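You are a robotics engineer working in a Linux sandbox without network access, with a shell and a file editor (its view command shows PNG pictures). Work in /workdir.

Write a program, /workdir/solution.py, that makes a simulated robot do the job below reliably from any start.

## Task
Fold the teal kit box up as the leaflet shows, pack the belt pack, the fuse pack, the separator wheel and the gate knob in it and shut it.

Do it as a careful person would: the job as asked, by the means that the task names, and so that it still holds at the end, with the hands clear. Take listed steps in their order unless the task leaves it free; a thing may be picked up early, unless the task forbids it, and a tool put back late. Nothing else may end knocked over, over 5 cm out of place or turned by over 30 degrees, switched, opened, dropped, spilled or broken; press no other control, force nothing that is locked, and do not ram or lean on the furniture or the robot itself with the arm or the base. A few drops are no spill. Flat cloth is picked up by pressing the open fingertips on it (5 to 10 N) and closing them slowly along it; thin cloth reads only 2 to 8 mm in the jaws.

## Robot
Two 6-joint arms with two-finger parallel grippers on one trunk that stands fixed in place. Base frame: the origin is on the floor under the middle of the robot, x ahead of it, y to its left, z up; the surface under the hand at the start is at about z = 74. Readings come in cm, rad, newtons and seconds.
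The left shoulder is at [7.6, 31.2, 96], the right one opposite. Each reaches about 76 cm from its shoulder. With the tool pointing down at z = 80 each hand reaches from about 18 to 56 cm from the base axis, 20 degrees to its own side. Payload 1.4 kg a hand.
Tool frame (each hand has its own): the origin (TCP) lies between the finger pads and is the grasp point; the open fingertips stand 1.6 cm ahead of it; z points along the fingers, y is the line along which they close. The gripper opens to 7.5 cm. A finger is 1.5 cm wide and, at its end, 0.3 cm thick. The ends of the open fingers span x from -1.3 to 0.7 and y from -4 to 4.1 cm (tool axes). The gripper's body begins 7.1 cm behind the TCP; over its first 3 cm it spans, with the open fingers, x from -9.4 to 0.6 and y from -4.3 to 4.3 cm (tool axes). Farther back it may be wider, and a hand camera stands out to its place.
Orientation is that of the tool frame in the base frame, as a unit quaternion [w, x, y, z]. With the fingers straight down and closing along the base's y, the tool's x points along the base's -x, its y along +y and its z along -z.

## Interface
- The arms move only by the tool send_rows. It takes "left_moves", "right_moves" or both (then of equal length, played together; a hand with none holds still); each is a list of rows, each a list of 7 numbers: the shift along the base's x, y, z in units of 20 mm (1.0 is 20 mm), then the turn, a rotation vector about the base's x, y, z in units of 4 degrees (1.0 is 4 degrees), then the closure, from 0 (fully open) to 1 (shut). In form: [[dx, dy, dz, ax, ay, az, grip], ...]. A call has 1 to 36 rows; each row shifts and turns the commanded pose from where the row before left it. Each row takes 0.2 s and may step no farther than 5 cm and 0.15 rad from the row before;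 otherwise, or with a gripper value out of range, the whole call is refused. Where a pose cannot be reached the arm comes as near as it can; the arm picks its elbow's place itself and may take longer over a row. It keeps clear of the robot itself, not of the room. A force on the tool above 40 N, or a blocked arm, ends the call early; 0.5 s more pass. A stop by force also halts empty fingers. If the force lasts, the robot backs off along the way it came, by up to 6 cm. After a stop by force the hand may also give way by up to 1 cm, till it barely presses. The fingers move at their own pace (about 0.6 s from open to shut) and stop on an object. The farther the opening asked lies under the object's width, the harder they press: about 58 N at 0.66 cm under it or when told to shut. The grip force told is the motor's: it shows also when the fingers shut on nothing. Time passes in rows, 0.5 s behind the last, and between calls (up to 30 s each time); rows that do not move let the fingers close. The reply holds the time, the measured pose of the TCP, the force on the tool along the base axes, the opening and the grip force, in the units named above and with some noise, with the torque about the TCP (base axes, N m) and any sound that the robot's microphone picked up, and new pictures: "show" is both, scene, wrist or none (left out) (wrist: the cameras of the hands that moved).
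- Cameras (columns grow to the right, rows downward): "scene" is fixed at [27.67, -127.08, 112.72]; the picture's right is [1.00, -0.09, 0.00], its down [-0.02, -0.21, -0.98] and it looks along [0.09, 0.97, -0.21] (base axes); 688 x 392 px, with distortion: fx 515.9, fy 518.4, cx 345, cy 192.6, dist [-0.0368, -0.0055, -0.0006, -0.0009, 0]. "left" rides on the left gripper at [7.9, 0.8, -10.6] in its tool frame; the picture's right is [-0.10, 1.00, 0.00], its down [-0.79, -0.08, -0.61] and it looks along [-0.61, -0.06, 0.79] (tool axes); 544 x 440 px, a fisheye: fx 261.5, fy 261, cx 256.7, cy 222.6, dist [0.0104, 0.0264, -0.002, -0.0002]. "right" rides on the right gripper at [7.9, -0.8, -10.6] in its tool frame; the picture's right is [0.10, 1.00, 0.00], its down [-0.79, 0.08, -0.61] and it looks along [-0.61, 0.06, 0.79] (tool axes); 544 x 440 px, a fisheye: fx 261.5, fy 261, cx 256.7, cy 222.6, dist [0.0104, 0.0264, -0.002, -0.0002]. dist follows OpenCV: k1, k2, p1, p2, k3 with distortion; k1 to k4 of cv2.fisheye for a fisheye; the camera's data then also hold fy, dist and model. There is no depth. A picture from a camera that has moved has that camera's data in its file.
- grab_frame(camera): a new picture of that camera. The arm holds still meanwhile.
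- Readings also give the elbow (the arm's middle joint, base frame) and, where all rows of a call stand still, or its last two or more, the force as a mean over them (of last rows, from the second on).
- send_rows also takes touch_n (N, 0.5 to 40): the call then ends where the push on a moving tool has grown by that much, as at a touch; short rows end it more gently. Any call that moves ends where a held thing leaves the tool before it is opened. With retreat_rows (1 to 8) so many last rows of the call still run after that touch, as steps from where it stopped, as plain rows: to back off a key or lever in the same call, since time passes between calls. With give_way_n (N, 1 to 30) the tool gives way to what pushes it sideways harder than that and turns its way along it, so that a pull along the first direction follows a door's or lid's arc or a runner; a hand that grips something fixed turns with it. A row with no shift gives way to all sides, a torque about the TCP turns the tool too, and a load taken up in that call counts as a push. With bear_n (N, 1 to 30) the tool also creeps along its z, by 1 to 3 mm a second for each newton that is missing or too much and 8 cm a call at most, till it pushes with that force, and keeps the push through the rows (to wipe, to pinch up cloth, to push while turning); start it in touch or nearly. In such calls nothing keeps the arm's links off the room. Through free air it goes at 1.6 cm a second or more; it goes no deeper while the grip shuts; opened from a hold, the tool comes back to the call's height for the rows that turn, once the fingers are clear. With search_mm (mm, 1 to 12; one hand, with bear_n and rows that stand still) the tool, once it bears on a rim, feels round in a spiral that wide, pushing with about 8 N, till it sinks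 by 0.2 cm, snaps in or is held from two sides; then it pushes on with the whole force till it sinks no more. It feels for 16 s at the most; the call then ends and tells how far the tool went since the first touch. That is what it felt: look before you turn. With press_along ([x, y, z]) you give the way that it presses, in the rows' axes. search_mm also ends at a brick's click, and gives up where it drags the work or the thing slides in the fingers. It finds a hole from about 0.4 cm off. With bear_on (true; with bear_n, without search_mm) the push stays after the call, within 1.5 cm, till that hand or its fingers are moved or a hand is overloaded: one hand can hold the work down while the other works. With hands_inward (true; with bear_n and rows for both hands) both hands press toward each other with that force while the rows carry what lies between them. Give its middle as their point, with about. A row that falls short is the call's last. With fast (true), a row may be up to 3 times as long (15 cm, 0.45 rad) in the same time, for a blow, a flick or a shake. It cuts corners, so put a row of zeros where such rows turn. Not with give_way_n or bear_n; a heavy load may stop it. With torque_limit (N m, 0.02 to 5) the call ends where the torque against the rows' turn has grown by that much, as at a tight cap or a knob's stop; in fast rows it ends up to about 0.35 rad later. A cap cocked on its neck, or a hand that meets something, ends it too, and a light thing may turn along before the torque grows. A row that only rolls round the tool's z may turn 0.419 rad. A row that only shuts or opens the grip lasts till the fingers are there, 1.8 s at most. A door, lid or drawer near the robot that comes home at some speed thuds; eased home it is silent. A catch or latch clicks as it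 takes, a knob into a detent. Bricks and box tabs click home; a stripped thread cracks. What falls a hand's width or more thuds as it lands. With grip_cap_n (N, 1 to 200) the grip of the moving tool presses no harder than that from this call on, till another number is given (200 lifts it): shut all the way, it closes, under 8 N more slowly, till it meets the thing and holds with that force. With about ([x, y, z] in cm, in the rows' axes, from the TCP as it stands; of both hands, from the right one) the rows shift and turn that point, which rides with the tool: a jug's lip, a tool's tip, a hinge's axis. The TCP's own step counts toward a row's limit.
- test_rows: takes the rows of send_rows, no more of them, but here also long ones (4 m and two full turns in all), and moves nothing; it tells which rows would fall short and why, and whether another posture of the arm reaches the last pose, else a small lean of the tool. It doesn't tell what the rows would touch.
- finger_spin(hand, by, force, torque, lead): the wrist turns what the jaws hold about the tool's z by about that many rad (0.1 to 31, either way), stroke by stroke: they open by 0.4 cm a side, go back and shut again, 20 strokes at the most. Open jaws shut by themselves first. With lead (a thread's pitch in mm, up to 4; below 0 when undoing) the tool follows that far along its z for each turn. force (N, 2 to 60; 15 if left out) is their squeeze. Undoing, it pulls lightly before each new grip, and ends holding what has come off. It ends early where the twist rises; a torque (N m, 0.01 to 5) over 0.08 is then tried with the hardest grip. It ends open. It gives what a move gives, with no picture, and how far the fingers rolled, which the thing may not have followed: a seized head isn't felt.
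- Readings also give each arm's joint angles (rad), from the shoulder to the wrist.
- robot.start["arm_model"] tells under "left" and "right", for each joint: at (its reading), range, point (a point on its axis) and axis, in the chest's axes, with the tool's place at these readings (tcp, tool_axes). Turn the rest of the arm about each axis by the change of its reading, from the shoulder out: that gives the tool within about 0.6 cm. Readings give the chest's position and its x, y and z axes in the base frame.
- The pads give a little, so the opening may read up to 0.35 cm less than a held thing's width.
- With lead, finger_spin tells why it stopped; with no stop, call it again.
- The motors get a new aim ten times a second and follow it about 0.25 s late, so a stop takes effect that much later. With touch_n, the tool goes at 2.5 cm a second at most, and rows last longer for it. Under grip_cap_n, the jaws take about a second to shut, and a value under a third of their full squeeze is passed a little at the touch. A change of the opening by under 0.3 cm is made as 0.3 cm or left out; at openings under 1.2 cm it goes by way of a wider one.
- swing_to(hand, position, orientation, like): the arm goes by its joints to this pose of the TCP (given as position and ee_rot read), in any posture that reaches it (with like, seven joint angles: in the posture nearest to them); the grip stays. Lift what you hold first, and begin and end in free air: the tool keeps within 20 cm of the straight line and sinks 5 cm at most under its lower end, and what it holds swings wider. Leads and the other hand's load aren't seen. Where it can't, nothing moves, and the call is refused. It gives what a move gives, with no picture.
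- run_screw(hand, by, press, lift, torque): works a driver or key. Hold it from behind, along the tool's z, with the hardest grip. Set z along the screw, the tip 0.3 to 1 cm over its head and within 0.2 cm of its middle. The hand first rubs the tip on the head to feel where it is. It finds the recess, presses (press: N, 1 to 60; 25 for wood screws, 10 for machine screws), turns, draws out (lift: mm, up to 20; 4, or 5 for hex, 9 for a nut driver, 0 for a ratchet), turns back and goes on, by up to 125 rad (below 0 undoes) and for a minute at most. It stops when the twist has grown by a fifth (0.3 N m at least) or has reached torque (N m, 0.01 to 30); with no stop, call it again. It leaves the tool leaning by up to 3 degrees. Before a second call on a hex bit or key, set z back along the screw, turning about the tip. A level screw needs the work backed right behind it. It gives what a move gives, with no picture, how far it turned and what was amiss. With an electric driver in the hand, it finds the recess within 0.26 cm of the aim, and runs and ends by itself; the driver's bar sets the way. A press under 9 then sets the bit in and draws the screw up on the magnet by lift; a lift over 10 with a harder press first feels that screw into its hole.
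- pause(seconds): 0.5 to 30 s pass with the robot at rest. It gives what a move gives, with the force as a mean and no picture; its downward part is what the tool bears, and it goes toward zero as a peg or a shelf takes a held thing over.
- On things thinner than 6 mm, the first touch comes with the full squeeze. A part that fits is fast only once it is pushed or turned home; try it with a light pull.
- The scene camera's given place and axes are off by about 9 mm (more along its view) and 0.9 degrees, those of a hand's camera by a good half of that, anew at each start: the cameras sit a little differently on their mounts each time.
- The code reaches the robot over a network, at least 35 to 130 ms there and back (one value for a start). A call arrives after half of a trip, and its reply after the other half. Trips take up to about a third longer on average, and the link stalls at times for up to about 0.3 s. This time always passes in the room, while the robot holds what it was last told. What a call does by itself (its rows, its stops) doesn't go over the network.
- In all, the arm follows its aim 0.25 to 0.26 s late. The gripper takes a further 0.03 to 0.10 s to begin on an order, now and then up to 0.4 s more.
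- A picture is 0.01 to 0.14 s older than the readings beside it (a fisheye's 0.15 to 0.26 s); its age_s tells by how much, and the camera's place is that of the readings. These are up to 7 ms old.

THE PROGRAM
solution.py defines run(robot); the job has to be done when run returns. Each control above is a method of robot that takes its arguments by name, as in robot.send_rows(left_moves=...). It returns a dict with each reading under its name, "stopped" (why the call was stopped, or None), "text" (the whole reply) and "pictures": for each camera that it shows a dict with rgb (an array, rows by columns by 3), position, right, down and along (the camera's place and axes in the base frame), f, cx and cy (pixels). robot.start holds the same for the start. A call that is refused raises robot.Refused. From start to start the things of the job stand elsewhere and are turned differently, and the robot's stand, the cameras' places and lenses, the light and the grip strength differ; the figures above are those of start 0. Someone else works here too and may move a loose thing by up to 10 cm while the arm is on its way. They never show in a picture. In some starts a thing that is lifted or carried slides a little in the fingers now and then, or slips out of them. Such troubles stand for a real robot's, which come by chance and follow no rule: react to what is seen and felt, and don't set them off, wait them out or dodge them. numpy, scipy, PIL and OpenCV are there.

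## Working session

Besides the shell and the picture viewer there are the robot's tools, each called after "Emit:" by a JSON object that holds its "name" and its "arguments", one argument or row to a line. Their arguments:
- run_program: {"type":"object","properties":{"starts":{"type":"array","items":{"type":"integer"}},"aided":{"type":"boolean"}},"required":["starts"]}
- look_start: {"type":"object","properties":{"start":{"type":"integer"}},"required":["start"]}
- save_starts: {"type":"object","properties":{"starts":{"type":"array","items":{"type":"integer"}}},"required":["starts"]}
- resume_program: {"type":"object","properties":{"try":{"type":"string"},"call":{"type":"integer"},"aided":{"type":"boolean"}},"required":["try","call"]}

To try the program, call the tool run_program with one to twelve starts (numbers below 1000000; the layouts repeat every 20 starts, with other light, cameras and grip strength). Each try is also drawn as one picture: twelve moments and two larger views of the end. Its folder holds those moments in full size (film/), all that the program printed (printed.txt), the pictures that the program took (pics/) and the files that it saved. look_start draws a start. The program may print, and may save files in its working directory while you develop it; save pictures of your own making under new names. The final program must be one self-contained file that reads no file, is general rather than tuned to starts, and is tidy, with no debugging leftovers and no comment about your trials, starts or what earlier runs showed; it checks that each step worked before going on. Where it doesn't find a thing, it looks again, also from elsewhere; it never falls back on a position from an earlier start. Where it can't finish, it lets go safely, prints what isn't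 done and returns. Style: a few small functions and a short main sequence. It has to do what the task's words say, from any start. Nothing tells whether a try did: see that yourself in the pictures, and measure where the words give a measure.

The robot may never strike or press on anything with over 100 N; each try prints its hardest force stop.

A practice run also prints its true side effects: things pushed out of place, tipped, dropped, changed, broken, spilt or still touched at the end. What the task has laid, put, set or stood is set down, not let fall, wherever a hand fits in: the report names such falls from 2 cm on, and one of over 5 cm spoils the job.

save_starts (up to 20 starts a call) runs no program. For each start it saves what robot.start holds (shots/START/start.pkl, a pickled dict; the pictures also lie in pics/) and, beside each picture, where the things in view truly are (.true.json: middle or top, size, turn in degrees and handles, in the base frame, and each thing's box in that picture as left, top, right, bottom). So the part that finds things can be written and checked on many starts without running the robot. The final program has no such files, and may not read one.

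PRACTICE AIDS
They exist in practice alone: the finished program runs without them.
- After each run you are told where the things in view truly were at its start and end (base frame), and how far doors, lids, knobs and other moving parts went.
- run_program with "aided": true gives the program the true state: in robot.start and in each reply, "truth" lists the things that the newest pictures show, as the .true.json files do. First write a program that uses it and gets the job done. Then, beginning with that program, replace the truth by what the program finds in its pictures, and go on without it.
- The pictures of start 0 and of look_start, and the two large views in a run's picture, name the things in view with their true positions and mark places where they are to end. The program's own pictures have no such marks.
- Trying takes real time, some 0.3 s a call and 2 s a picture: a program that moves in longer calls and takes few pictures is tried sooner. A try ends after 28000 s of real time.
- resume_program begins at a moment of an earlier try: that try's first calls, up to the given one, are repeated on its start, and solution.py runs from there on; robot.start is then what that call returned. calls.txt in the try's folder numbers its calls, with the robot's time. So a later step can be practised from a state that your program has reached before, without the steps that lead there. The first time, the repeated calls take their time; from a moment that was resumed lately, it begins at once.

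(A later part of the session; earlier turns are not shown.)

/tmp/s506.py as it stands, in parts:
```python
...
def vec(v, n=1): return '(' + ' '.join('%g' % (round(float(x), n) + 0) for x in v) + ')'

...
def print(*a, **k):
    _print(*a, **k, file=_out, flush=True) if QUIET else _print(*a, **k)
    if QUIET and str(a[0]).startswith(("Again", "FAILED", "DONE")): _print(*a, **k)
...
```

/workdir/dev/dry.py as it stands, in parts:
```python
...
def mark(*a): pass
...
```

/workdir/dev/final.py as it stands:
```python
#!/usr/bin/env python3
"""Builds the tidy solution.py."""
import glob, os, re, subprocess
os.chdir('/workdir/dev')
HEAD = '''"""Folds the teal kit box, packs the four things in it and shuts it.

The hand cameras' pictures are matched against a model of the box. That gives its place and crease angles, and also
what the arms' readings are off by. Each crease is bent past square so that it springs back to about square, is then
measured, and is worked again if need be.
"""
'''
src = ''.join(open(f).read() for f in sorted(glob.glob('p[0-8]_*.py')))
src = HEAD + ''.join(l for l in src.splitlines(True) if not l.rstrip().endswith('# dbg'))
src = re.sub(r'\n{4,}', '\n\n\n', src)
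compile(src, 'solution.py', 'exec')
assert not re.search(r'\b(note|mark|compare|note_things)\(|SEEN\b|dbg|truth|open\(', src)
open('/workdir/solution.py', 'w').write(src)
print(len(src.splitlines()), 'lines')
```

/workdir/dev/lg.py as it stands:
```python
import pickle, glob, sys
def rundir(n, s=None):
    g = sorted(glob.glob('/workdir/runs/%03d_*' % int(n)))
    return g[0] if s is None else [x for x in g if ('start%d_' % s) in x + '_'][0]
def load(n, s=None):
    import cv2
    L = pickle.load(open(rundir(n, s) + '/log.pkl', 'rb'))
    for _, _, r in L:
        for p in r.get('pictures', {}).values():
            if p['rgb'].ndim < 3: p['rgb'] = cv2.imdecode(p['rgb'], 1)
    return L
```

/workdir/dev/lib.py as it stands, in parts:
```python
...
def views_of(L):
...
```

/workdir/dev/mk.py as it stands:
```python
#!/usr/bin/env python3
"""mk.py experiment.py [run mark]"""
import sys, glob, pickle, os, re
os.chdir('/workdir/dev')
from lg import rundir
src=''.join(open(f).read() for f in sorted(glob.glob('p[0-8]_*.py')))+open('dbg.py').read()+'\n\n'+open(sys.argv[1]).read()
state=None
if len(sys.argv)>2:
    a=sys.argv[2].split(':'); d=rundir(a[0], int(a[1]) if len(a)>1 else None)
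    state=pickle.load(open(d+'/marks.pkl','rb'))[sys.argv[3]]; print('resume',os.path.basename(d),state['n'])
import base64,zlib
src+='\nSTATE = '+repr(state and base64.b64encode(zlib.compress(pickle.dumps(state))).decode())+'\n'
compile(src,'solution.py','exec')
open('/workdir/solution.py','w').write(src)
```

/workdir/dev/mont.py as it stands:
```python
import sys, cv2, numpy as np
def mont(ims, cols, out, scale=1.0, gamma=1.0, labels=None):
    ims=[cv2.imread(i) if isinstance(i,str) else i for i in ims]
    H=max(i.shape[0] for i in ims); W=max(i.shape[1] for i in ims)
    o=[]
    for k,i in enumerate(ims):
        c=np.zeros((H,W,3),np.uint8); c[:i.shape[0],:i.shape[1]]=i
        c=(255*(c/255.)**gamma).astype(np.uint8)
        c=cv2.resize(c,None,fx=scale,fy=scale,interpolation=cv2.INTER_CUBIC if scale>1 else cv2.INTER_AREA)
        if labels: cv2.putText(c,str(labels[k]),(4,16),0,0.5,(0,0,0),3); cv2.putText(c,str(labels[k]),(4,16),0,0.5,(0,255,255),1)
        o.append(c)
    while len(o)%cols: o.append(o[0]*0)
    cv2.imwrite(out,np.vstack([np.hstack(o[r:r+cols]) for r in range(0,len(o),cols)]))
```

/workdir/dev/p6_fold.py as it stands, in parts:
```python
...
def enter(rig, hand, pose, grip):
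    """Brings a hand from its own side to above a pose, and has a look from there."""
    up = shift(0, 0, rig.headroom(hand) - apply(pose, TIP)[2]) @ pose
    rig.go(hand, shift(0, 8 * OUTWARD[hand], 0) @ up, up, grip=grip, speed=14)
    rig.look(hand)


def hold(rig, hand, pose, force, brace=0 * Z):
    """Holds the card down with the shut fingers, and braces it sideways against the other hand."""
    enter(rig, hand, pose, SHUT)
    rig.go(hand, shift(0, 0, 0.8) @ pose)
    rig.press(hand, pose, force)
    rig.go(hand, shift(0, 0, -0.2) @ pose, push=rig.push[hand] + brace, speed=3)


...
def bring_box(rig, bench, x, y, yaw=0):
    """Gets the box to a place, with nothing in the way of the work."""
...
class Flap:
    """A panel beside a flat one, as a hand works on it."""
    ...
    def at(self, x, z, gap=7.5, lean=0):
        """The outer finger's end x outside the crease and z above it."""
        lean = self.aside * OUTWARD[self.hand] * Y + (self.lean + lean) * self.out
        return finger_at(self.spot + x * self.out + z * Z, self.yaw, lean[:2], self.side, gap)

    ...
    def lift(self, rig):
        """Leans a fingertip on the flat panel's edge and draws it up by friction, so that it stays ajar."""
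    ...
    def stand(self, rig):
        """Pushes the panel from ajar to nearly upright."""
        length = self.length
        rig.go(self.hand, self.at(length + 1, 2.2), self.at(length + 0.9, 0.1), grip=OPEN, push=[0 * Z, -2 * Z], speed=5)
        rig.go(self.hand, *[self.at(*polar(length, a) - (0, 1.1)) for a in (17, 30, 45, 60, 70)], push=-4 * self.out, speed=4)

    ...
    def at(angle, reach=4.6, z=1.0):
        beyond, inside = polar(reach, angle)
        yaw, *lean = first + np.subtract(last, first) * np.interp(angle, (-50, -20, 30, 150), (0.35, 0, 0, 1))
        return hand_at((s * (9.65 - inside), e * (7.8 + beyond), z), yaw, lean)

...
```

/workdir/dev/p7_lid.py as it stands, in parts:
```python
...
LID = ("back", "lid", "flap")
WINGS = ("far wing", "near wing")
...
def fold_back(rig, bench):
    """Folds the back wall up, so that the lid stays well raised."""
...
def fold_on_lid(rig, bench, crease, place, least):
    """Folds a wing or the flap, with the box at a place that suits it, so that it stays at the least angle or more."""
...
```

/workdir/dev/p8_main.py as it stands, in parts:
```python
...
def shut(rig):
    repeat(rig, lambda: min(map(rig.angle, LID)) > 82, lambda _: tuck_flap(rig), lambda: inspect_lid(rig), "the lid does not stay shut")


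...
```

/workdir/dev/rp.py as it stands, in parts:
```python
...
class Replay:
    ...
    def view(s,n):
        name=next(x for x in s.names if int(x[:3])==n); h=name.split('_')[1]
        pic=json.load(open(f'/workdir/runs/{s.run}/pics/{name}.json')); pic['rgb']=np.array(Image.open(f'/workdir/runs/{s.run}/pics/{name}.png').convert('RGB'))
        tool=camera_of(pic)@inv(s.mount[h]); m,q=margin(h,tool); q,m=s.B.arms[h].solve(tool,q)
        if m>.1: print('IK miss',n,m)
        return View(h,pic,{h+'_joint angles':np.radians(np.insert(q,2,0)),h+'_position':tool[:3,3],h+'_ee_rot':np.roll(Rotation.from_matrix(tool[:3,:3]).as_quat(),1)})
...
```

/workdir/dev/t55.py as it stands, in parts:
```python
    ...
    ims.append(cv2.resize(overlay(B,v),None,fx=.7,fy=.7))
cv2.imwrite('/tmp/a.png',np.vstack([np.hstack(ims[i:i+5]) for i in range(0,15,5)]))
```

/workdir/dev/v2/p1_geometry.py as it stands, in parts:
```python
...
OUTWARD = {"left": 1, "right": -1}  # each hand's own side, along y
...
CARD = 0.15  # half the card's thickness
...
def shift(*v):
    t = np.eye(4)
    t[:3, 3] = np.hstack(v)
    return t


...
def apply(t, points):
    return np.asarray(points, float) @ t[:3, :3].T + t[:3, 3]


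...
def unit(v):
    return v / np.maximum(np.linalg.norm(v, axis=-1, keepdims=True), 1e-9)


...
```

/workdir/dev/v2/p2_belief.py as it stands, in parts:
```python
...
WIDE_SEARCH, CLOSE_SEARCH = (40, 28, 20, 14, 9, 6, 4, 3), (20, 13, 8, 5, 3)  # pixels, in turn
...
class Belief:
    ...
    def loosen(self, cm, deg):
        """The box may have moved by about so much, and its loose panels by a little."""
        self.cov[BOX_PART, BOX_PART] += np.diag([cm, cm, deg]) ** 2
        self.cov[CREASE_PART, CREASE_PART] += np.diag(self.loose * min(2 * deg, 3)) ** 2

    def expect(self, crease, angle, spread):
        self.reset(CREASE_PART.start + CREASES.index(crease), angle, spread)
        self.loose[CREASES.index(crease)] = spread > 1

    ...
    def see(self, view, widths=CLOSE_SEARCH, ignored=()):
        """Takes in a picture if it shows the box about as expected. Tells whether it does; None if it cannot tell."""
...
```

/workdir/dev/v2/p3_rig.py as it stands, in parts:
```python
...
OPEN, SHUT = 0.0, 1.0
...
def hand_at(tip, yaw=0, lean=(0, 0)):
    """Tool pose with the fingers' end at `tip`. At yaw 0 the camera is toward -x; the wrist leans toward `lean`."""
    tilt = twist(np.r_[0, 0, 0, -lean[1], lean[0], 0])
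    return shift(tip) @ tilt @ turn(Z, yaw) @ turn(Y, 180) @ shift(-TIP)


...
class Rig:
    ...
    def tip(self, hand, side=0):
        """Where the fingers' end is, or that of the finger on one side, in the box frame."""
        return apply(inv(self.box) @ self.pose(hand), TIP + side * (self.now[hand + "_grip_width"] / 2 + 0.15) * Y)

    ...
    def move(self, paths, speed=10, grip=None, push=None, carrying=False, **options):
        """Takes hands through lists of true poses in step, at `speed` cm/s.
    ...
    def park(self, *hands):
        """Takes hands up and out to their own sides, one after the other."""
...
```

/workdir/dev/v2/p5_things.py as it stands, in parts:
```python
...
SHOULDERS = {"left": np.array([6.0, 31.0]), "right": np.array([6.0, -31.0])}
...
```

Emit:
{"name": "run_program", "arguments": {
  "starts": [132,125,136],
  "aided": true
}}

```text
start 132: the program ran to its end; ended at 1442 s after 802 calls; force stops 1, the hardest at 44 N; side effects: none; picture: runs/088_start132/film.png
truly, at the start (base frame, cm): teal kit box middle [45.2, -8.7, 74.1], turned -13.0 degrees; belt pack middle [60.1, 34.1, 74.9], turned 98.0 degrees; teal kit box inside top [45.2, -8.5, 74.3], turned -13.0 degrees; fuse pack middle [40.5, 32.1, 74.8], turned 124.0 degrees; separator wheel middle [51.0, -43.0, 74.9], turned -112.0 degrees; gate knob middle [56.8, -30.3, 75.0], turned -96.0 degrees; teal kit box left back ear middle [35.6, 4.6, 74.1], turned to 0.0 degrees (shut 90.0, open 0.0); teal kit box left lid wing middle [39.2, 15.0, 74.1], turned to 0.0 degrees (shut 90.0, open 0.0); teal kit box left side middle [33.1, -5.8, 74.1], turned to 0.0 degrees (shut 90.0, open 0.0); teal kit box back wall middle [47.7, 1.9, 74.1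], turned to -0.0 degrees (shut 90.0, open 0.0); teal kit box lid middle [50.1, 12.1, 74.1], turned to 0.0 degrees (shut 90.0, open 0.0); teal kit box left front ear middle [30.7, -16.3, 74.1], turned to -0.0 degrees (shut 90.0, open 0.0); teal kit box lid flap middle [52.4, 21.7, 74.1], turned to 0.0 degrees (shut 90.0, open 0.0); teal kit box right back ear middle [59.7, -1.1, 74.1], turned to 0.0 degrees (shut 90.0, open 0.0); teal kit box front wall middle [42.7, -19.3, 74.1], turned to -0.0 degrees (shut 90.0, open 0.0); teal kit box right lid wing middle [61.2, 9.8, 74.1], turned to 0.0 degrees (shut 90.0, open 0.0)
truly, at the end (base frame, cm): teal kit box wall top middle [38.7, -10.7, 79.7], turned to 84.5 degrees (shut 90.0, open 0.0); teal kit box front wall middle [38.7, -11.0, 76.9], turned to 89.5 degrees (shut 90.0, open 0.0); teal kit box left front ear middle [31.9, -10.8, 76.9], turned to 89.6 degrees (shut 90.0, open 0.0); teal kit box inner wall middle [38.7, -10.3, 77.0], turned to 94.7 degrees (shut 90.0, open 0.0); teal kit box lid flap middle [38.7, -9.9, 77.4], turned to 87.6 degrees (shut 90.0, open 0.0); teal kit box back wall middle [38.4, 5.4, 76.9], turned to 87.7 degrees (shut 90.0, open 0.0); teal kit box left back ear middle [31.7, 4.9, 76.9], turned to 89.6 degrees (shut 90.0, open 0.0); teal kit box lid middle [38.5, -2.1, 79.7], turned to 92.1 degrees (shut 90.0, open 0.0); teal kit box left lid wing middle [29.5, -2.6, 77.6], turned to 93.0 degrees (shut 90.0, open 0.0); teal kit box left side middle [28.9, -3.0, 76.9], turned to 89.3 degrees (shut 90.0, open 0.0); teal kit box right side middle [48.2, -2.7, 76.9], turned to 90.2 degrees (shut 90.0, open 0.0)
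truly, parts that move: teal kit box left back ear turns from 90 (shut) to 0 (open) degrees: 0 at the start, -27.9 to 172 on the way, 89.6 at the end; teal kit box left lid wing turns from 90 (shut) to 0 (open) degrees: 0 at the start, 0 to 157.8 on the way, 93 at the end; teal kit box left side turns from 90 (shut) to 0 (open) degrees: 0 at the start, 0 to 146.7 on the way, 89.3 at the end; teal kit box back wall turns from 90 (shut) to 0 (open) degrees: -0 at the start, -0.1 to 90.5 on the way, 87.7 at the end; teal kit box lid turns from 90 (shut) to 0 (open) degrees: 0 at the start, -0.4 to 92.1 on the way, 92.1 at the end; teal kit box left front ear turns from 90 (shut) to 0 (open) degrees: -0 at the start, -27.9 to 134.4 on the way, 89.6 at the end; teal kit box lid flap turns from 90 (shut) to 0 (open) degrees: 0 at the start, -54.2 to 102.3 on the way, 87.6 at the end; teal kit box right back ear turns from 90 (shut) to 0 (open) degrees: 0 at the start, -49.5 to 172 on the way, 89.5 at the end
Again: a move was stopped.
Again: the gate knob is not where it was.
DONE

start 125: the program ran to its end; ended at 1330 s after 746 calls; force stops 0; side effects: none; picture: runs/088_start125/film.png
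truly, at the start (base frame, cm): teal kit box middle [46.4, -11.5, 74.1], turned 38.0 degrees; belt pack middle [57.7, 38.9, 74.9], turned 67.0 degrees; teal kit box inside top [46.3, -11.4, 74.3], turned 38.0 degrees; fuse pack middle [62.5, 17.1, 74.8], turned 37.0 degrees; separator wheel middle [62.2, -45.1, 74.9], turned 90.0 degrees; gate knob middle [35.7, -42.0, 75.0], turned -61.0 degrees; teal kit box left lid wing middle [24.2, -1.3, 74.1], turned to 0.0 degrees (shut 90.0, open 0.0); teal kit box lid middle [33.4, 5.4, 74.1], turned to -0.0 degrees (shut 90.0, open 0.0); teal kit box lid flap middle [27.3, 13.2, 74.1], turned to 0.0 degrees (shut 90.0, open 0.0); teal kit box left back ear middle [30.0, -10.6, 74.1], turned to 0.0 degrees (shut 90.0, open 0.0); teal kit box back wall middle [39.7, -2.9, 74.1], turned to -0.0 degrees (shut 90.0, open 0.0); teal kit box right lid wing middle [42.1, 12.5, 74.1], turned to 0.0 degrees (shut 90.0, open 0.0); teal kit box left side middle [36.6, -19.1, 74.1], turned to 0.0 degrees (shut 90.0, open 0.0); teal kit box right back ear middle [49.7, 4.6, 74.1], turned to 0.0 degrees (shut 90.0, open 0.0); teal kit box left front ear middle [43.2, -27.6, 74.1], turned to -0.0 degrees (shut 90.0, open 0.0); teal kit box front wall middle [53.1, -20.2, 74.1], turned to -0.0 degrees (shut 90.0, open 0.0)
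truly, at the end (base frame, cm): teal kit box wall top middle [38.3, -11.8, 79.7], turned to 85.9 degrees (shut 90.0, open 0.0); teal kit box front wall middle [38.3, -12.2, 76.9], turned to 89.5 degrees (shut 90.0, open 0.0); teal kit box left front ear middle [31.6, -12.0, 76.9], turned to 89.6 degrees (shut 90.0, open 0.0); teal kit box inner wall middle [38.3, -11.5, 77.0], turned to 93.4 degrees (shut 90.0, open 0.0); teal kit box lid flap middle [38.3, -11.0, 77.3], turned to 87.3 degrees (shut 90.0, open 0.0); teal kit box back wall middle [37.9, 4.3, 76.9], turned to 87.7 degrees (shut 90.0, open 0.0); teal kit box left back ear middle [31.2, 3.7, 76.9], turned to 89.6 degrees (shut 90.0, open 0.0); teal kit box lid middle [38.1, -3.3, 79.6], turned to 92.5 degrees (shut 90.0, open 0.0); teal kit box left side middle [28.4, -4.3, 76.9], turned to 89.3 degrees (shut 90.0, open 0.0); teal kit box left lid wing middle [29.0, -3.9, 77.5], turned to 93.5 degrees (shut 90.0, open 0.0); teal kit box right side middle [47.8, -3.7, 76.9], turned to 89.5 degrees (shut 90.0, open 0.0)
truly, parts that move: teal kit box left lid wing turns from 90 (shut) to 0 (open) degrees: 0 at the start, 0 to 158.4 on the way, 93.5 at the end; teal kit box lid turns from 90 (shut) to 0 (open) degrees: -0 at the start, -0.2 to 92.5 on the way, 92.5 at the end; teal kit box lid flap turns from 90 (shut) to 0 (open) degrees: 0 at the start, -54.1 to 107 on the way, 87.3 at the end; teal kit box left back ear turns from 90 (shut) to 0 (open) degrees: 0 at the start, -27.9 to 169 on the way, 89.6 at the end; teal kit box back wall turns from 90 (shut) to 0 (open) degrees: -0 at the start, -0.1 to 90.5 on the way, 87.7 at the end; teal kit box right lid wing turns from 90 (shut) to 0 (open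) degrees: 0 at the start, 0 to 159.7 on the way, 94.3 at the end; teal kit box left side turns from 90 (shut) to 0 (open) degrees: 0 at the start, 0 to 146.9 on the way, 89.3 at the end; teal kit box right back ear turns from 90 (shut) to 0 (open) degrees: 0 at the start, -41.6 to 172 on the way, 89.6 at the end
Again: there is nothing under the fingers.
Again: the separator wheel is not where it was.
DONE

start 136: the program ran to its end; ended at 1314 s after 708 calls; force stops 0; side effects: none; picture: runs/088_start136/film.png
truly, at the start (base frame, cm): teal kit box middle [41.7, -8.7, 74.1], turned -18.0 degrees; belt pack middle [38.4, 37.9, 74.9], turned 15.0 degrees; teal kit box inside top [41.8, -8.5, 74.3], turned -18.0 degrees; fuse pack middle [57.1, 29.4, 74.8], turned -69.0 degrees; separator wheel middle [40.5, -38.4, 74.9], turned -151.0 degrees; gate knob middle [58.2, -43.9, 75.0], turned 20.0 degrees; teal kit box left front ear middle [26.6, -15.1, 74.1], turned to -0.0 degrees (shut 90.0, open 0.0); teal kit box wall top middle [37.4, -22.0, 74.1], turned to -0.0 degrees (shut 90.0, open 0.0); teal kit box front wall middle [38.4, -19.1, 74.1], turned to -0.0 degrees (shut 90.0, open 0.0); teal kit box inner wall middle [36.5, -24.9, 74.1], turned to -0.0 degrees (shut 90.0, open 0.0); teal kit box left side middle [29.9, -4.8, 74.1], turned to 0.0 degrees (shut 90.0, open 0.0); teal kit box right front ear middle [50.2, -22.7, 74.1], turned to -0.0 degrees (shut 90.0, open 0.0); teal kit box left back ear middle [33.3, 5.4, 74.1], turned to 0.0 degrees (shut 90.0, open 0.0); teal kit box right side middle [53.6, -12.5, 74.1], turned to 0.0 degrees (shut 90.0, open 0.0); teal kit box back wall middle [45.1, 1.7, 74.1], turned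 to -0.0 degrees (shut 90.0, open 0.0); teal kit box left lid wing middle [37.6, 15.4, 74.1], turned to 0.0 degrees (shut 90.0, open 0.0)
truly, at the end (base frame, cm): teal kit box wall top middle [38.4, -11.2, 79.7], turned to 85.0 degrees (shut 90.0, open 0.0); teal kit box front wall middle [38.4, -11.6, 76.9], turned to 89.5 degrees (shut 90.0, open 0.0); teal kit box lid flap middle [38.4, -10.4, 77.5], turned to 88.1 degrees (shut 90.0, open 0.0); teal kit box back wall middle [37.8, 4.9, 76.9], turned to 87.7 degrees (shut 90.0, open 0.0); teal kit box left back ear middle [31.1, 4.2, 76.9], turned to 89.5 degrees (shut 90.0, open 0.0); teal kit box lid middle [38.1, -2.7, 79.8], turned to 91.5 degrees (shut 90.0, open 0.0); teal kit box left lid wing middle [29.0, -3.4, 77.6], turned to 93.4 degrees (shut 90.0, open 0.0); teal kit box left side middle [28.4, -3.7, 76.9], turned to 89.2 degrees (shut 90.0, open 0.0); teal kit box right side middle [47.8, -3.1, 76.9], turned to 89.2 degrees (shut 90.0, open 0.0)
truly, parts that move: teal kit box left front ear turns from 90 (shut) to 0 (open) degrees: -0 at the start, -24.1 to 172 on the way, 89.6 at the end; teal kit box wall top turns from 90 (shut) to 0 (open) degrees: -0 at the start, -0.4 to 97.1 on the way, 85 at the end; teal kit box front wall turns from 90 (shut) to 0 (open) degrees: -0 at the start, -0.2 to 90.5 on the way, 89.5 at the end; teal kit box inner wall turns from 90 (shut) to 0 (open) degrees: -0 at the start, -0 to 110.2 on the way, 94.2 at the end; teal kit box left side turns from 90 (shut) to 0 (open) degrees: 0 at the start, 0 to 145 on the way, 89.2 at the end; teal kit box right front ear turns from 90 (shut) to 0 (open) degrees: -0 at the start, -37.7 to 172 on the way, 89.6 at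 the end; teal kit box left back ear turns from 90 (shut) to 0 (open) degrees: 0 at the start, -24.1 to 172 on the way, 89.5 at the end; teal kit box right side turns from 90 (shut) to 0 (open) degrees: 0 at the start, 0 to 149.2 on the way, 89.2 at the end
DONE
```

```bash
cd /workdir/dev; ./final.py; cd ../runs; for d in 088_*; do echo == $d; grep -E "^@|seen|Again|!" $d/out.txt | awk '/@ front_wall/{f=1} f' | cut -c1-170 | head -24; done; echo; grep -n -B8 -A6 "Again: a move" 088_start132/out.txt | cut -c1-220;  grep -n -B5 -A6 "nothing under" 088_start125/out.txt | cut -c1-220
```

```text
1624 lines
== 088_start125
@ front_wall 402
465 seen     t 796 box (38.4 -4 0.7) true (37.6 -4.2 1) | ri 87/90 ba -0/32 li 18/24 fl -10/0 nesi 89/85 nebaea 87/89 fasi 90/95 | 180/177 171/199 267/307
469 seen     t 806 box (38.1 -4.1 0.9) true (37.6 -4.2 1) | ri 87/90 ba 38/38 li 18/19 fl -10/-11 nesi 89/90 fasi 90/91 | 275/298 322/340
@ back_wall 470
512 seen     t 890 box (42.3 -12.4 20.2) true (42 -12.5 20) | ri 86/90 in 93/90 ba 38/42 li 15/14 fl -20/-17 nebaea 86/86 fawi 95/94 | 237/251 124/137 175/188
516 seen     t 899 box (42.3 -12.5 19.9) true (42 -12.5 20) | ri 86/90 in 93/90 | 196/191 223/225
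@ far_wing 517
547 seen     t 961 box (42.1 -12.1 21.2) true (41.8 -12.3 21) | ri 86/90 in 93/90 li 18/15 newi 94/100 | 191/196 129/137 178/188
551 seen     t 970 box (42.3 -12.2 20.8) true (41.8 -12.3 21) | ri 86/90 in 93/90 ba 42/37 fl -20/-15 newi 94/93 | 206/220 243/235
@ near_wing 552
592 seen     t 1046 box (38.5 -4.1 1.9) true (37.7 -4.4 2) | ri 86/90 in 94/90 ba 38/18 fl 53/47 nesi 89/86 fasi 90/94 | 278/227 163/184 299/347
596 seen     t 1055 box (38.4 -4.4 1.9) true (37.7 -4.4 2) | ri 86/90 in 94/90 fl 53/52 | 357/403 396/439
614 seen     t 1104 box (38.4 -4.2 1.8) true (37.7 -4.4 2) | ri 86/90 in 94/90 ba 90/40 li 18/22 nebaea 90/87 fasi 90/94 | 162/180 161/191 278/347
618 seen     t 1113 box (38.4 -4.4 1.7) true (37.7 -4.4 2) | ri 86/90 in 94/90 nesi 89/89 | 367/332 461/434
@ back_wall 619
@ flap 619
@ belt 639
@ fuse 659
@ sepa 678
@ gate 697
745 seen     t 1324 box (39.2 -3.7 1.2) true (38.1 -4 2) | ri 86/90 in 93/90 ba 88/88 li 92/101 fl 87/90 nesi 89/85 nebaea 90/79 fasi 90/96 | 163/167 152/201 227/260
@ lid 746
== 088_start132
@ front_wall 357
   ! 392 ['stopped in row 3 (right hand): the held thing left the tool; the commanded pose is now the measured one']
   ! 397 ['heard: click, click']
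408 seen     t 701 box (37.3 -9.2 -0.1) true (37.5 -8.4 1) | fr 90/92 ri 80/80 in 100/90 nesi 89/89 nefrea 90/84 fafrea 90/84 | 237/278 215/245 297/303
@ rolled 409
428 seen     t 732 box (37.2 -9 -0.1) true (37.5 -8.4 1) | ri 88/79 nefrea 90/83 fafrea 90/83 | 185/190 226/222 284/279
@ front_wall_ 429
493 seen     t 860 box (38.1 -3.7 2.1) true (37.8 -3.2 3) | ri 87/90 ba 38/36 li 18/18 fl -11/-2 nesi 89/84 nebaea 89/93 fasi 90/97 | 195/188 211/251 265/342
497 seen     t 870 box (37.5 -3.8 2.1) true (37.8 -3.2 3) | ri 87/90 fl -11/-12 nesi 89/90 nebaea 89/89 fasi 90/92 | 264/337 311/386
@ back_wall 498
540 seen     t 955 box (42 -12.3 20) true (42.3 -11.8 20) | ri 86/90 in 93/90 ba 38/40 li 16/15 fl -20/-19 fasi 90/91 fawi 95/94 | 227/243 167/153 220/205
544 seen     t 965 box (42 -12.4 19.8) true (42.3 -11.8 20) | ri 86/90 in 93/90 | 215/205 248/238
@ far_wing 545
577 seen     t 1029 box (41.9 -12.2 20.4) true (42.3 -11.7 21) | ri 86/90 in 93/90 ba 40/38 li 18/19 fl -4/-8 newi 94/95 | 189/195 169/156 229/215
581 seen     t 1039 box (42.1 -12.2 20.1) true (42.3 -11.7 21) | ri 86/90 in 93/90 fl -4/-2 | 231/232 269/252
@ near_wing 582
622 seen     t 1115 box (38.5 -4.1 1.5) true (38 -3.6 2) | ri 85/89 in 94/90 ba 38/6 li 18/0 fl 54/54 nesi 89/83 newi 94/92 nebaea 89/93 fasi 90/96 | 331/351 238/270 228/
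632 seen     t 1134 box (38 -9.6 -3.3) true (38.1 -8.6 -3) | ri 85/90 in 94/90 ba 17/17 li 17/17 nesi 89/89 newi 94/96 nebaea 89/96 fasi 90/93 fabaea 88/85 | 214/360 240/
662 seen     t 1203 box (38.6 -4 0.7) true (38.2 -3.5 1) | ri 84/89 in 95/90 ba 43/38 li 19/24 fl 56/53 nesi 89/84 newi 94/91 nebaea 90/93 fasi 90/96 fabaea 90/86 | 176/1
666 seen     t 1214 box (38.2 -4.2 0.4) true (38.2 -3.5 1) | ri 84/89 in 95/90 ba 43/43 li 19/19 fl 56/56 nesi 89/88 newi 94/94 nebaea 89/89 fasi 90/91 fabaea 90/86 | 364
@ back_wall 667
@ flap 667
@ belt 687
@ fuse 707
== 088_start136
@ front_wall 362
428 seen     t 765 box (38.3 -4.1 0.4) true (37.5 -3.7 1) | ri 87/90 ba -0/39 li 18/15 fl -12/-7 nesi 89/86 fasi 89/92 | 190/177 211/222 256/283
432 seen     t 775 box (38 -4.1 0.5) true (37.5 -3.7 1) | ri 87/90 fl -12/-13 nesi 89/89 | 343/300 390/345
@ back_wall 433
475 seen     t 860 box (42.3 -12.4 20) true (42 -12 21) | ri 86/90 in 93/90 li 16/15 fl -19/-17 fawi 94/94 | 207/214 140/139 189/189
479 seen     t 869 box (42.3 -12.5 19.8) true (42 -12 21) | ri 86/90 in 93/90 fasi 89/89 | 209/186 242/220
@ far_wing 480
511 seen     t 934 box (42.2 -12.3 20.2) true (41.9 -11.9 21) | ri 86/90 in 93/90 ba 41/38 li 18/19 newi 94/100 | 188/199 141/138 192/191
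515 seen     t 943 box (42.3 -12.4 20.1) true (41.9 -11.9 21) | ri 86/90 in 93/90 li 18/15 newi 94/94 | 224/213 252/232
@ near_wing 516
556 seen     t 1021 box (38.9 -4.4 1.2) true (38 -4 2) | ri 85/89 in 94/90 ba 38/18 fl 54/51 nesi 89/86 fasi 89/93 | 257/225 205/204 326/323
560 seen     t 1030 box (38.8 -4.4 1.4) true (38 -4 2) | ri 85/89 in 94/90 fl 54/115 nebaea 88/86 | 345/421 425/470
578 seen     t 1079 box (38.9 -4.2 1) true (38 -3.9 2) | ri 85/89 in 94/90 ba 90/34 li 18/-1 fl 54/111 nesi 89/86 nebaea 88/91 fasi 89/93 | 142/174 202/209 273/340
585 seen     t 1094 box (39.5 -4.4 0.1) true (38 -3.9 2) | ri 85/89 in 94/90 ba 43/46 li 18/14 fl 54/79 nesi 89/110 newi 94/97 fasi 89/97 fawi 94/88 | 155/395 177/252 210
@ back_wall 586
@ flap 586
@ belt 606
@ fuse 626
@ sepa 645
@ gate 664
707 seen     t 1308 box (39.4 -3.6 0.8) true (38.1 -3.4 2) | ri 85/89 in 94/90 ba 88/86 li 92/99 fl 88/90 nesi 89/85 nebaea 90/95 fasi 89/94 fawi 94/94 | 171/158 191/224 
@ lid 708

48-323 nudge      r (-9.8 -7.6 3.4) off (0.2 -0.6 -0.1) F (-8 -3 2) | nesi=92 (37.3 -8.4 1 0)
49-330 down       r (0.1 -20.8 0) off (0.1 -0.2 0.3) F (0 0 12)
50-336 slid 3     r (0.1 -19.4 0) off (0.1 0.2 0.4) F (-3 -6 9)
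51-338 edge       r (0.2 -19.3 0.9) off (0.2 0.3 -0.3) F (2 -10 -3)
52-340 lifted     r (0.2 -17.1 4.7) off (0.2 0.2 -0.1) F (0 -8 2)
53-344 up         r (-0.1 -8.5 9.2) off (-0.1 0 0.2) F (-2 -4 3) | nesi=39 nefrea=74 fr=58 in=13 ri=50 (37.4 -8.4 1 0)
54-346 over       r (-0.1 -3.3 6.6) off (-0.1 0.7 1) F (0 0 12) | nesi=76 nefrea=124 fr=91 ri=63 fafrea=96 fasi=89 (37.4 -8.4 1 0)
55-   ! 348 ['stopped in row 10 (right hand): the force on the tool passed its limit at 44 N (the readings are from after the stop); the commanded pose is now the m']
56:Again: a move was stopped.
57-351 resync     r (-0.8 -21.2 10.6) off (0 -0.2 -0.2) F (1 1 -2)
58-353 resync     l (-0.8 38.8 10.7) off (0 -0.2 -0.2) F (-2 0 -1)
59-356 seen     t 600 box (37 -8.7 0.2) true (37.3 -8.1 1) | fr 50/51 ri 42/39 in 7/9 nesi 83/83 nefrea 81/94 fasi 89/90 | 205/256 223/217 261/253
60-@ front_wall 357
61-369 nudge      r (9.2 -7.6 3.2) off (-0.7 -0.6 -0.3) F (6 -3 -2) | nesi=83 nefrea=81 fr=49 in=7 ri=41 fafrea=89 fasi=92 (37 -8.4 -1 0)
62-374 nudge      r (-9.8 -7.5 3.5) off (0.1 -0.5 0) F (-8 -2 2) | nesi=92 nefrea=88 (37.6 -8.6 1 0)
1-edge 26.0 leaflet 72.0 far 37.0 near 44.0 {'fuse': array([62.91, 16.96, 36.87]), 'belt': array([58.44, 38.93, 66.04]), 'sepa': array([ 62.81, -45.06, 135.  ]), 'gate': array([ 35.75, -41.88,  90.  ])}
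2- 32 survey   t 38 box (46.7 -11.3 37.5) true (46.4 -11.5 38) |  | 193/198 235/227 249/249
3-@ survey 32
4- 35 things sepa d1.4 (62.8 -45.0 45) (0.6 0.1)
5:Again: there is nothing under the fingers.
6- 44 things sepa d1.4 (63.0 -39.5 45) (0.4 0.3)
7-Again: the separator wheel is not where it was.
8- 49 things sepa d1.1 (63.1 -39.7 63) (0.5 0.1)
9- 58 things sepa d0.8 (50.4 -40.3 45) (0.4 0.2) gate d0.6 (36.0 -41.9 149) (0.3 0.1)
10- 62 things belt d0.6 (58.2 38.8 67) (0.5 -0.1)
11- 70 things fuse d2.1 (63.2 16.7 37) (0.7 -0.4) belt d0.4 (51.2 37.1 66) (0.5 -0.1)
```

```bash
cd /workdir/dev; sed -n '/@ near_wing/,/@ belt/p' ../runs/088_start132/out.txt | cut -c1-260; sed -n '/@ near_wing/,/@ belt/p' ../runs/088_start136/out.txt | cut -c1-260; cat > t56.py <<'EOF'
from lib import *
ims=[]
for st,lo,hi in (132,615,668),(136,550,590):
    V=[v for v in views_of(load(88,st)) if lo<=v.i<=hi]
    print(st,[(v.i,v.hand) for v in V])
    for v in V:
        im=cv2.resize(v.picture['rgb'][...,::-1],None,fx=.6,fy=.6); cv2.putText(im,f'{st} {v.i} {v.hand}',(4,16),0,.55,(0,255,255),2); ims.append(im)
while len(ims)%6: ims.append(ims[0]*0)
cv2.imwrite('/tmp/a.png',np.vstack([np.hstack(ims[i:i+6]) for i in range(0,len(ims),6)]))
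EOF
python3 t56.py
```

```text
@ near_wing 582
587 wall 0.88  r (-0.8 -7.7 4.3) off (0 0.1 0.1) F (0 0 1)
592 hauled   t 1061 box (37.7 -4.4 1.9) true (38 -3.9 2) | ri 85/89 in 94/90 li 17/16 | 225/297 191/247
603 astride    l (-0.2 22.7 18) off (-0.2 0.5 -0.1) F (0 1 2) |  (38 -3.9 2 0)
606 pinched 0.2 l (-0.1 22.6 17.8) off (-0.1 0.4 -0.2) F (-1 1 0) |  (38 -3.9 2 0)
608 bent       l (0 25.9 10.3) off (0 0.2 0.1) F (-4 3 1) | li=21 fl=98 (38 -3.8 2 0)
615 released   l (0.2 26.3 18.7) off (0.2 0.3 -0.3) F (0 0 -2) | li=18 fl=54 (38 -3.6 2 0)
622 seen     t 1115 box (38.5 -4.1 1.5) true (38 -3.6 2) | ri 85/89 in 94/90 ba 38/6 li 18/0 fl 54/54 nesi 89/83 newi 94/92 nebaea 89/93 fasi 90/96 | 331/351 238/270 228/351
632 seen     t 1134 box (38 -9.6 -3.3) true (38.1 -8.6 -3) | ri 85/90 in 94/90 ba 17/17 li 17/17 nesi 89/89 newi 94/96 nebaea 89/96 fasi 90/93 fabaea 88/85 | 214/360 240/310 310/402
638 wall 0.92  r (-1 -7.8 4.3) off (-0.2 0 0.1) F (-3 -2 1)
643 hauled   t 1155 box (38.3 -4.2 0.7) true (38.2 -3.6 1) | ri 84/89 in 95/90 fl 56/53 nesi 89/86 newi 94/93 nebaea 89/91 fasi 90/95 | 246/265 268/330
654 pushed     l (-0.4 3.9 11.8) off (-0.4 -0.3 0.4) F (-5 4 1) | ba=90 li=36 (38.2 -3.5 1 0)
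662 seen     t 1203 box (38.6 -4 0.7) true (38.2 -3.5 1) | ri 84/89 in 95/90 ba 43/38 li 19/24 fl 56/53 nesi 89/84 newi 94/91 nebaea 90/93 fasi 90/96 fabaea 90/86 | 176/193 207/256 307/403
666 seen     t 1214 box (38.2 -4.2 0.4) true (38.2 -3.5 1) | ri 84/89 in 95/90 ba 43/43 li 19/19 fl 56/56 nesi 89/88 newi 94/94 nebaea 89/89 fasi 90/91 fabaea 90/86 | 364/342 451/435
@ back_wall 667
@ flap 667
670 things fuse d0.8 (40.7 35.6 131) (0.2 -0.6) belt d0.5 (51.8 37.4 102) (0.3 -0.8)
673 grasp 4.35 l (14.1 42.1 0.1) off (0 0 0.1) F (5 1 5)
680 set 4.35   l (2.6 2.6 0.4) off (-0.3 0.3 0.2) F (0 0 8)
685 things belt d0.5 (41.8 -1.6 180) (0.4 -0.7)
@ belt 687
@ near_wing 516
521 wall 0.88  r (-0.8 -7.8 4.4) off (0 0 0.2) F (-2 0 1)
526 hauled   t 965 box (38.4 -4.5 1.3) true (38 -4.3 2) | ri 85/89 in 94/90 ba 38/42 | 226/276 215/238
537 astride    l (-0.2 22.6 17.7) off (-0.2 0.2 -0.2) F (5 1 0) |  (38 -4.3 2 0)
540 pinched 0.2 l (0 22.6 17.6) off (0 0.2 -0.2) F (5 1 0) |  (38 -4.3 2 0)
542 bent       l (0.1 25.8 10.3) off (0.1 0 0.1) F (-2 4 1) | fl=98 li=21 (38 -4.1 2 0)
549 released   l (0.2 26 18.8) off (0.2 0 -0.2) F (0 -1 -3) | fl=54 li=17 (38 -4 2 0)
556 seen     t 1021 box (38.9 -4.4 1.2) true (38 -4 2) | ri 85/89 in 94/90 ba 38/18 fl 54/51 nesi 89/86 fasi 89/93 | 257/225 205/204 326/323
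560 seen     t 1030 box (38.8 -4.4 1.4) true (38 -4 2) | ri 85/89 in 94/90 fl 54/115 nebaea 88/86 | 345/421 425/470
570 pushed     l (-0.2 3.8 11.9) off (-0.2 -0.4 0.4) F (-4 5 1) | ba=90 li=35 (38 -4 2 0)
578 seen     t 1079 box (38.9 -4.2 1) true (38 -3.9 2) | ri 85/89 in 94/90 ba 90/34 li 18/-1 fl 54/111 nesi 89/86 nebaea 88/91 fasi 89/93 | 142/174 202/209 273/340
585 seen     t 1094 box (39.5 -4.4 0.1) true (38 -3.9 2) | ri 85/89 in 94/90 ba 43/46 li 18/14 fl 54/79 nesi 89/110 newi 94/97 fasi 89/97 fawi 94/88 | 155/395 177/252 210/299
@ back_wall 586
@ flap 586
589 things fuse d1.3 (52.5 36.1 117) (1.7 -0.5) belt d0.6 (40.1 37.7 14) (1.7 -0.2)
592 grasp 4.35 l (0.2 42 0.1) off (0 0 0.2) F (-3 -1 1)
599 set 4.35   l (2.8 2.5 0.4) off (-0.1 0.2 0.2) F (0 1 4)
604 things belt d0.5 (42.8 -1.8 180) (1 -0.6)
@ belt 606
132 [(616, 'left'), (617, 'right'), (622, 'right'), (626, 'left'), (629, 'left'), (632, 'left'), (636, 'right'), (643, 'right'), (647, 'right'), (655, 'right'), (662, 'right'), (666, 'left')]
136 [(550, 'left'), (551, 'right'), (556, 'right'), (560, 'left'), (564, 'right'), (571, 'right'), (578, 'right'), (582, 'left'), (585, 'left'), (589, 'left')]
```

View /tmp/a.png

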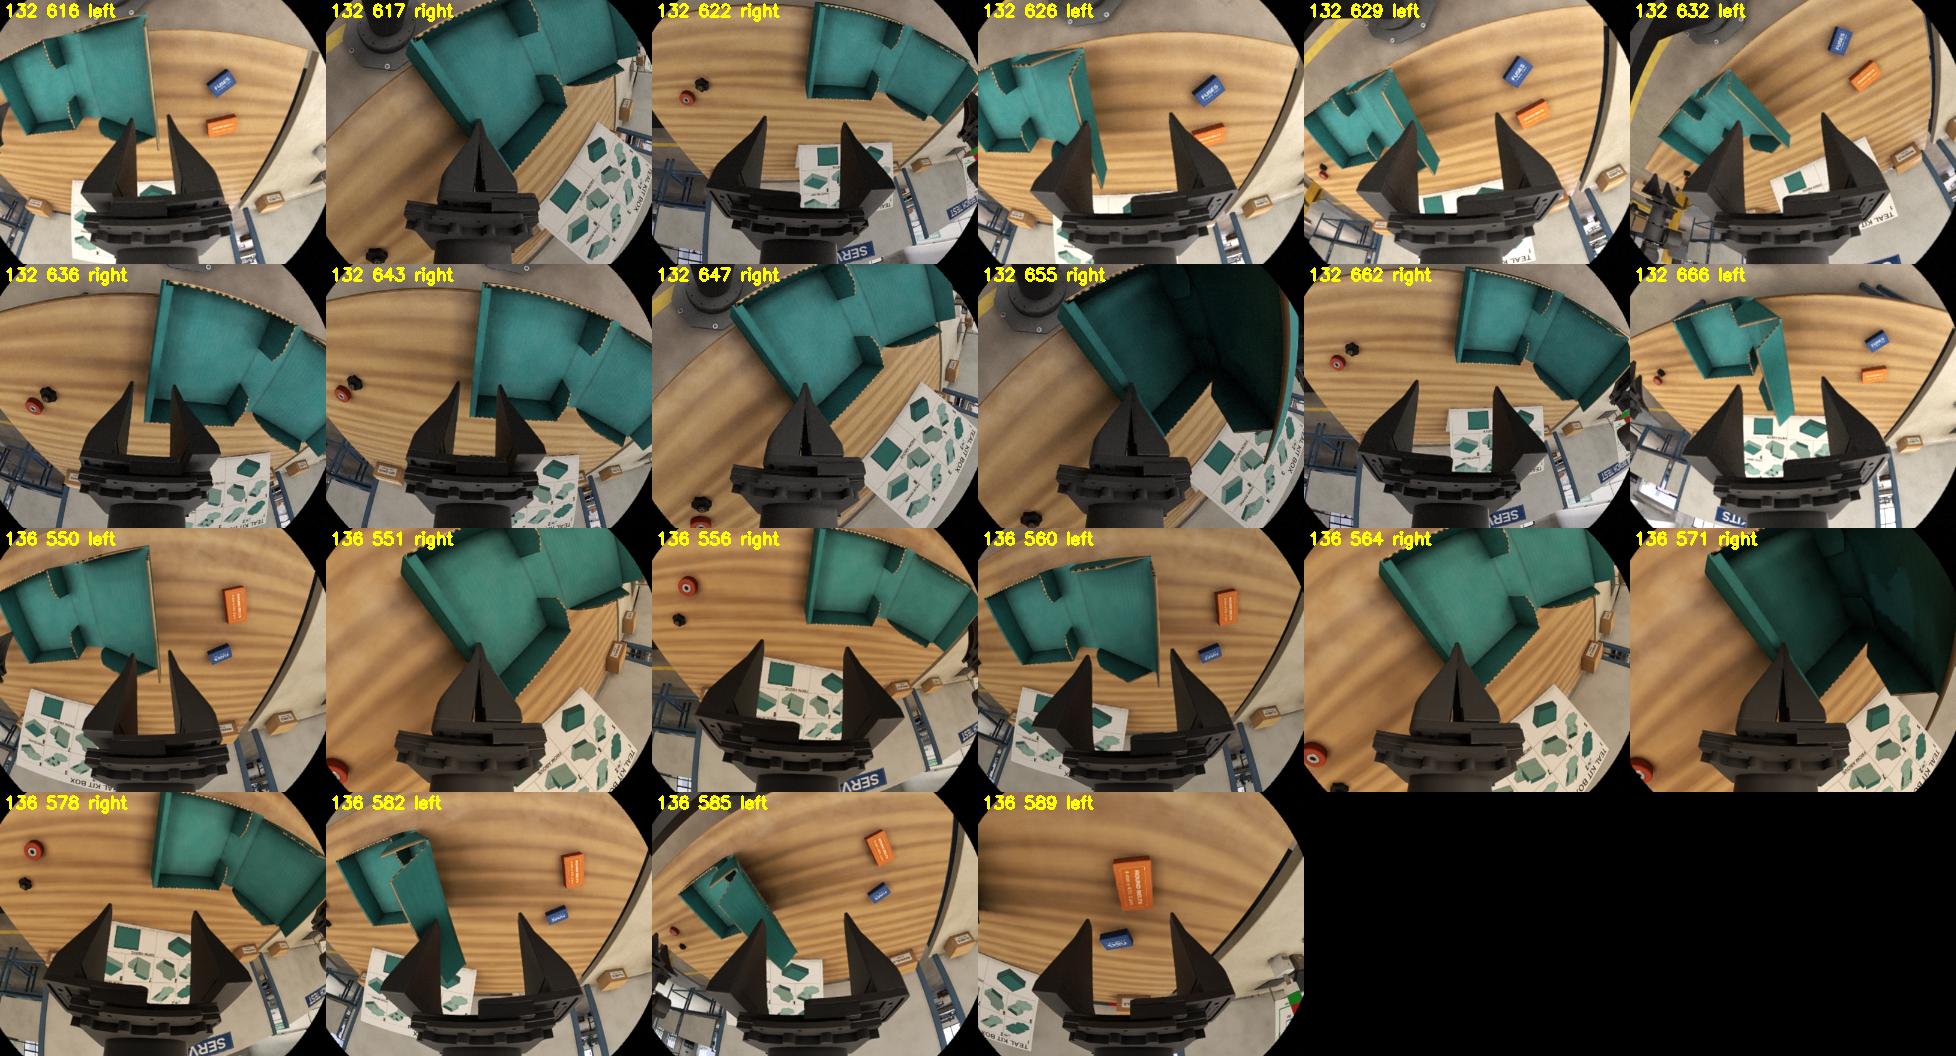

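```bash
cd /workdir/dev; cat > e49.py <<'EOF'
def over(rig, hand, point, height, yaw=0, aside=0):
    target = apply(rig.box, (*point, 0))
    way = target[:2] - SHOULDERS[hand]
    lean = -np.interp(np.linalg.norm(way) + height, (46, 78), (0, 35)) * unit(way) + (0, aside * OUTWARD[hand])
    above = hand_at(target, yaw, lean) @ shift(-3, 0, -height)
    above = shift(max(0, 32 - above[0, 3]), 0, 0) @ above
    up = shift(0, 0, max(0, above[2, 3] - rig.goal[hand][2, 3])) @ rig.goal[hand]
    rig.move({hand: [up, above]}, grip={hand: OPEN}, speed=14)

COUNT = [0]
def inspect_lid(rig, panel=None):
    COUNT[0] += 1; tag = f"lid{COUNT[0]}"
    mark(rig, None, tag)
    for name, hand, point, height, yaw, aside in [("R1", "right", (2, -8), 22, 0, 0), ("R2", "right", (2, 4), 28, 0, 12), ("R3", "right", (9, -2), 20, 80, 0),
            ("L1", "left", (0, 24), 30, 0, 0), ("L2", "left", (0, 14), 31, 0, -10), ("L3", "left", (0, 6), 32, 0, -10), ("L4", "left", (0, 14), 31, 0, 15)]:
        if name == "L1": rig.park("right")
        over(rig, hand, point, height, yaw, aside)
        v = rig.view(hand)
        print("V", tag, name, rig.robot.n, vec(rig.tip(hand)))
        if name == "R1": first = v
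    rig.park("left")
    A = rig.robot.angles
    print("T", tag, *[A.get(k, 0) for k in LID + WINGS])
    for k in LID + WINGS: rig.belief.expect(k, A.get(k, 0), 2)
    rig.belief.loosen(1, 2); rig.belief.see(first, WIDE_SEARCH)

def main(rig, bench):
    bring_box(rig, bench, 38, -4)
    inspect_lid(rig)
    flap = Flap("left", (0, 28.96), (0, 1), 4.59, 12)
    enter(rig, "left", flap.at(flap.length + 1, 0), OPEN)
    hold(rig, "right", hand_at((0, 18, CARD), 0, (0, -25)), 24, 5 * flap.out)
    flap.lift(rig); flap.stand(rig)
    rig.belief.expect("flap", 0, 3)
    rig.park("left", "right")
    inspect_lid(rig)
    fold_back(rig, bench)
    for wing in WINGS:
        fold_on_lid(rig, bench, wing, (min(bench.near + 0.5, 42), -13, 22), 89)
    fold_on_lid(rig, bench, "flap", (38, -4), 44)
    shut(rig)
EOF
./mk.py e49.py 088:132 front_wall_
```

```text
resume 088_start132 429
```

Emit:
{"name": "resume_program", "arguments": {
  "try": "088_start132",
  "call": 429,
  "aided": true
}}

```text
start 132: the program ran to its end; ended at 1447 s after 421 calls; force stops 1, the hardest at 44 N; side effects: none; picture: runs/089_start132/film.png
truly, at the start (base frame, cm): teal kit box middle [45.2, -8.7, 74.1], turned -13.0 degrees; belt pack middle [60.1, 34.1, 74.9], turned 98.0 degrees; teal kit box inside top [45.2, -8.5, 74.3], turned -13.0 degrees; fuse pack middle [40.5, 32.1, 74.8], turned 124.0 degrees; separator wheel middle [51.0, -43.0, 74.9], turned -112.0 degrees; gate knob middle [56.8, -30.3, 75.0], turned -96.0 degrees; teal kit box left back ear middle [35.6, 4.6, 74.1], turned to 0.0 degrees (shut 90.0, open 0.0); teal kit box left lid wing middle [39.2, 15.0, 74.1], turned to 0.0 degrees (shut 90.0, open 0.0); teal kit box left side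 middle [33.1, -5.8, 74.1], turned to 0.0 degrees (shut 90.0, open 0.0); teal kit box back wall middle [47.7, 1.9, 74.1], turned to -0.0 degrees (shut 90.0, open 0.0); teal kit box lid middle [50.1, 12.1, 74.1], turned to 0.0 degrees (shut 90.0, open 0.0); teal kit box left front ear middle [30.7, -16.3, 74.1], turned to -0.0 degrees (shut 90.0, open 0.0); teal kit box lid flap middle [52.4, 21.7, 74.1], turned to 0.0 degrees (shut 90.0, open 0.0); teal kit box right back ear middle [59.7, -1.1, 74.1], turned to 0.0 degrees (shut 90.0, open 0.0); teal kit box front wall middle [42.7, -19.3, 74.1], turned to -0.0 degrees (shut 90.0, open 0.0); teal kit box right lid wing middle [61.2, 9.8, 74.1], turned to 0.0 degrees (shut 90.0, open 0.0)
truly, at the end (base frame, cm): belt pack middle [51.5, 38.2, 74.9], turned 103.0 degrees; fuse pack middle [40.5, 36.2, 74.8], turned 131.0 degrees; separator wheel middle [51.0, -43.0, 74.9], turned -112.0 degrees; gate knob middle [47.4, -37.3, 75.0], turned -104.0 degrees; teal kit box wall top middle [38.3, -11.6, 79.7], turned to 85.3 degrees (shut 90.0, open 0.0); teal kit box front wall middle [38.3, -11.9, 76.9], turned to 89.5 degrees (shut 90.0, open 0.0); teal kit box inner wall middle [38.2, -11.2, 77.0], turned to 93.9 degrees (shut 90.0, open 0.0); teal kit box back wall middle [37.9, 4.6, 76.9], turned to 87.8 degrees (shut 90.0, open 0.0); teal kit box lid middle [38.1, -3.0, 79.6], turned to 92.6 degrees (shut 90.0, open 0.0); teal kit box left side middle [28.4, -3.9, 76.9], turned to 89.3 degrees (shut 90.0, open 0.0); teal kit box left lid wing middle [29.0, -3.5, 77.5], turned to 93.9 degrees (shut 90.0, open 0.0); teal kit box right side middle [47.7, -3.5, 76.9], turned to 90.2 degrees (shut 90.0, open 0.0)
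truly, parts that move: teal kit box left back ear turns from 90 (shut) to 0 (open) degrees: 0 at the start, -27.9 to 172 on the way, 89.6 at the end; teal kit box left lid wing turns from 90 (shut) to 0 (open) degrees: 0 at the start, 0 to 158.3 on the way, 93.9 at the end; teal kit box left side turns from 90 (shut) to 0 (open) degrees: 0 at the start, 0 to 146.7 on the way, 89.3 at the end; teal kit box back wall turns from 90 (shut) to 0 (open) degrees: -0 at the start, -0.1 to 90.5 on the way, 87.8 at the end; teal kit box lid turns from 90 (shut) to 0 (open) degrees: 0 at the start, -0.4 to 92.6 on the way, 92.6 at the end; teal kit box left front ear turns from 90 (shut) to 0 (open) degrees: -0 at the start, -27.9 to 134.4 on the way, 89.6 at the end; teal kit box lid flap turns from 90 (shut) to 0 (open) degrees: 0 at the start, -53.2 to 106.9 on the way, 87.2 at the end; teal kit box right back ear turns from 90 (shut) to 0 (open) degrees: 0 at the start, -49.5 to 172 on the way, 90 at the end
DONE
```

```bash
cd /workdir/dev; grep -E "^T |^V lid1" ../runs/089_start132/out.txt; cat > t57.py <<'EOF'
from lib import *
import sys
run,st=int(sys.argv[1]),int(sys.argv[2])
V={v.i:v for v in views_of(load(run,st))}; ims=[]
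for w in (l.split() for l in open(rundir(run,st)+'/out.txt')):
    if w[0]=='V':
        im=cv2.resize(V[int(w[3])].picture['rgb'][...,::-1],None,fx=.45,fy=.45); cv2.putText(im,w[1]+' '+w[2],(4,16),0,.5,(0,255,255),2); ims.append(im)
cv2.imwrite('/tmp/a.png',np.vstack([np.hstack(ims[i:i+7]) for i in range(0,len(ims),7)]))
EOF
python3 t57.py 89 132; ./mk.py e49.py 088:136 front_wall
```

```text
V lid1 R1 14 (-0.6 -10.9 21.9)
V lid1 R2 17 (-5.6 -10.8 22.6)
V lid1 R3 20 (2.3 -3.2 19.1)
V lid1 L1 24 (-5.1 27.4 29.3)
V lid1 L2 27 (-5.2 16.1 30.1)
V lid1 L3 30 (-5 12.6 30)
V lid1 L4 33 (-4.6 29.2 26.2)
T lid1 -0.0 0.0 0.2 0.2 0.2
T lid2 -0.0 0.0 35.4 0.2 0.2
T lid3 38.4 17.8 -10.5 0.2 0.2
T lid4 42.3 14.5 -19.9 95.2 0.2
T lid5 42.3 18.1 -2.5 95.1 94.3
T lid6 18.8 17.1 53.8 95.1 94.2
T lid7 43.5 18.4 53.8 95.1 94.2
T lid8 87.8 92.6 87.2 95.0 93.9
resume 088_start136 362
```

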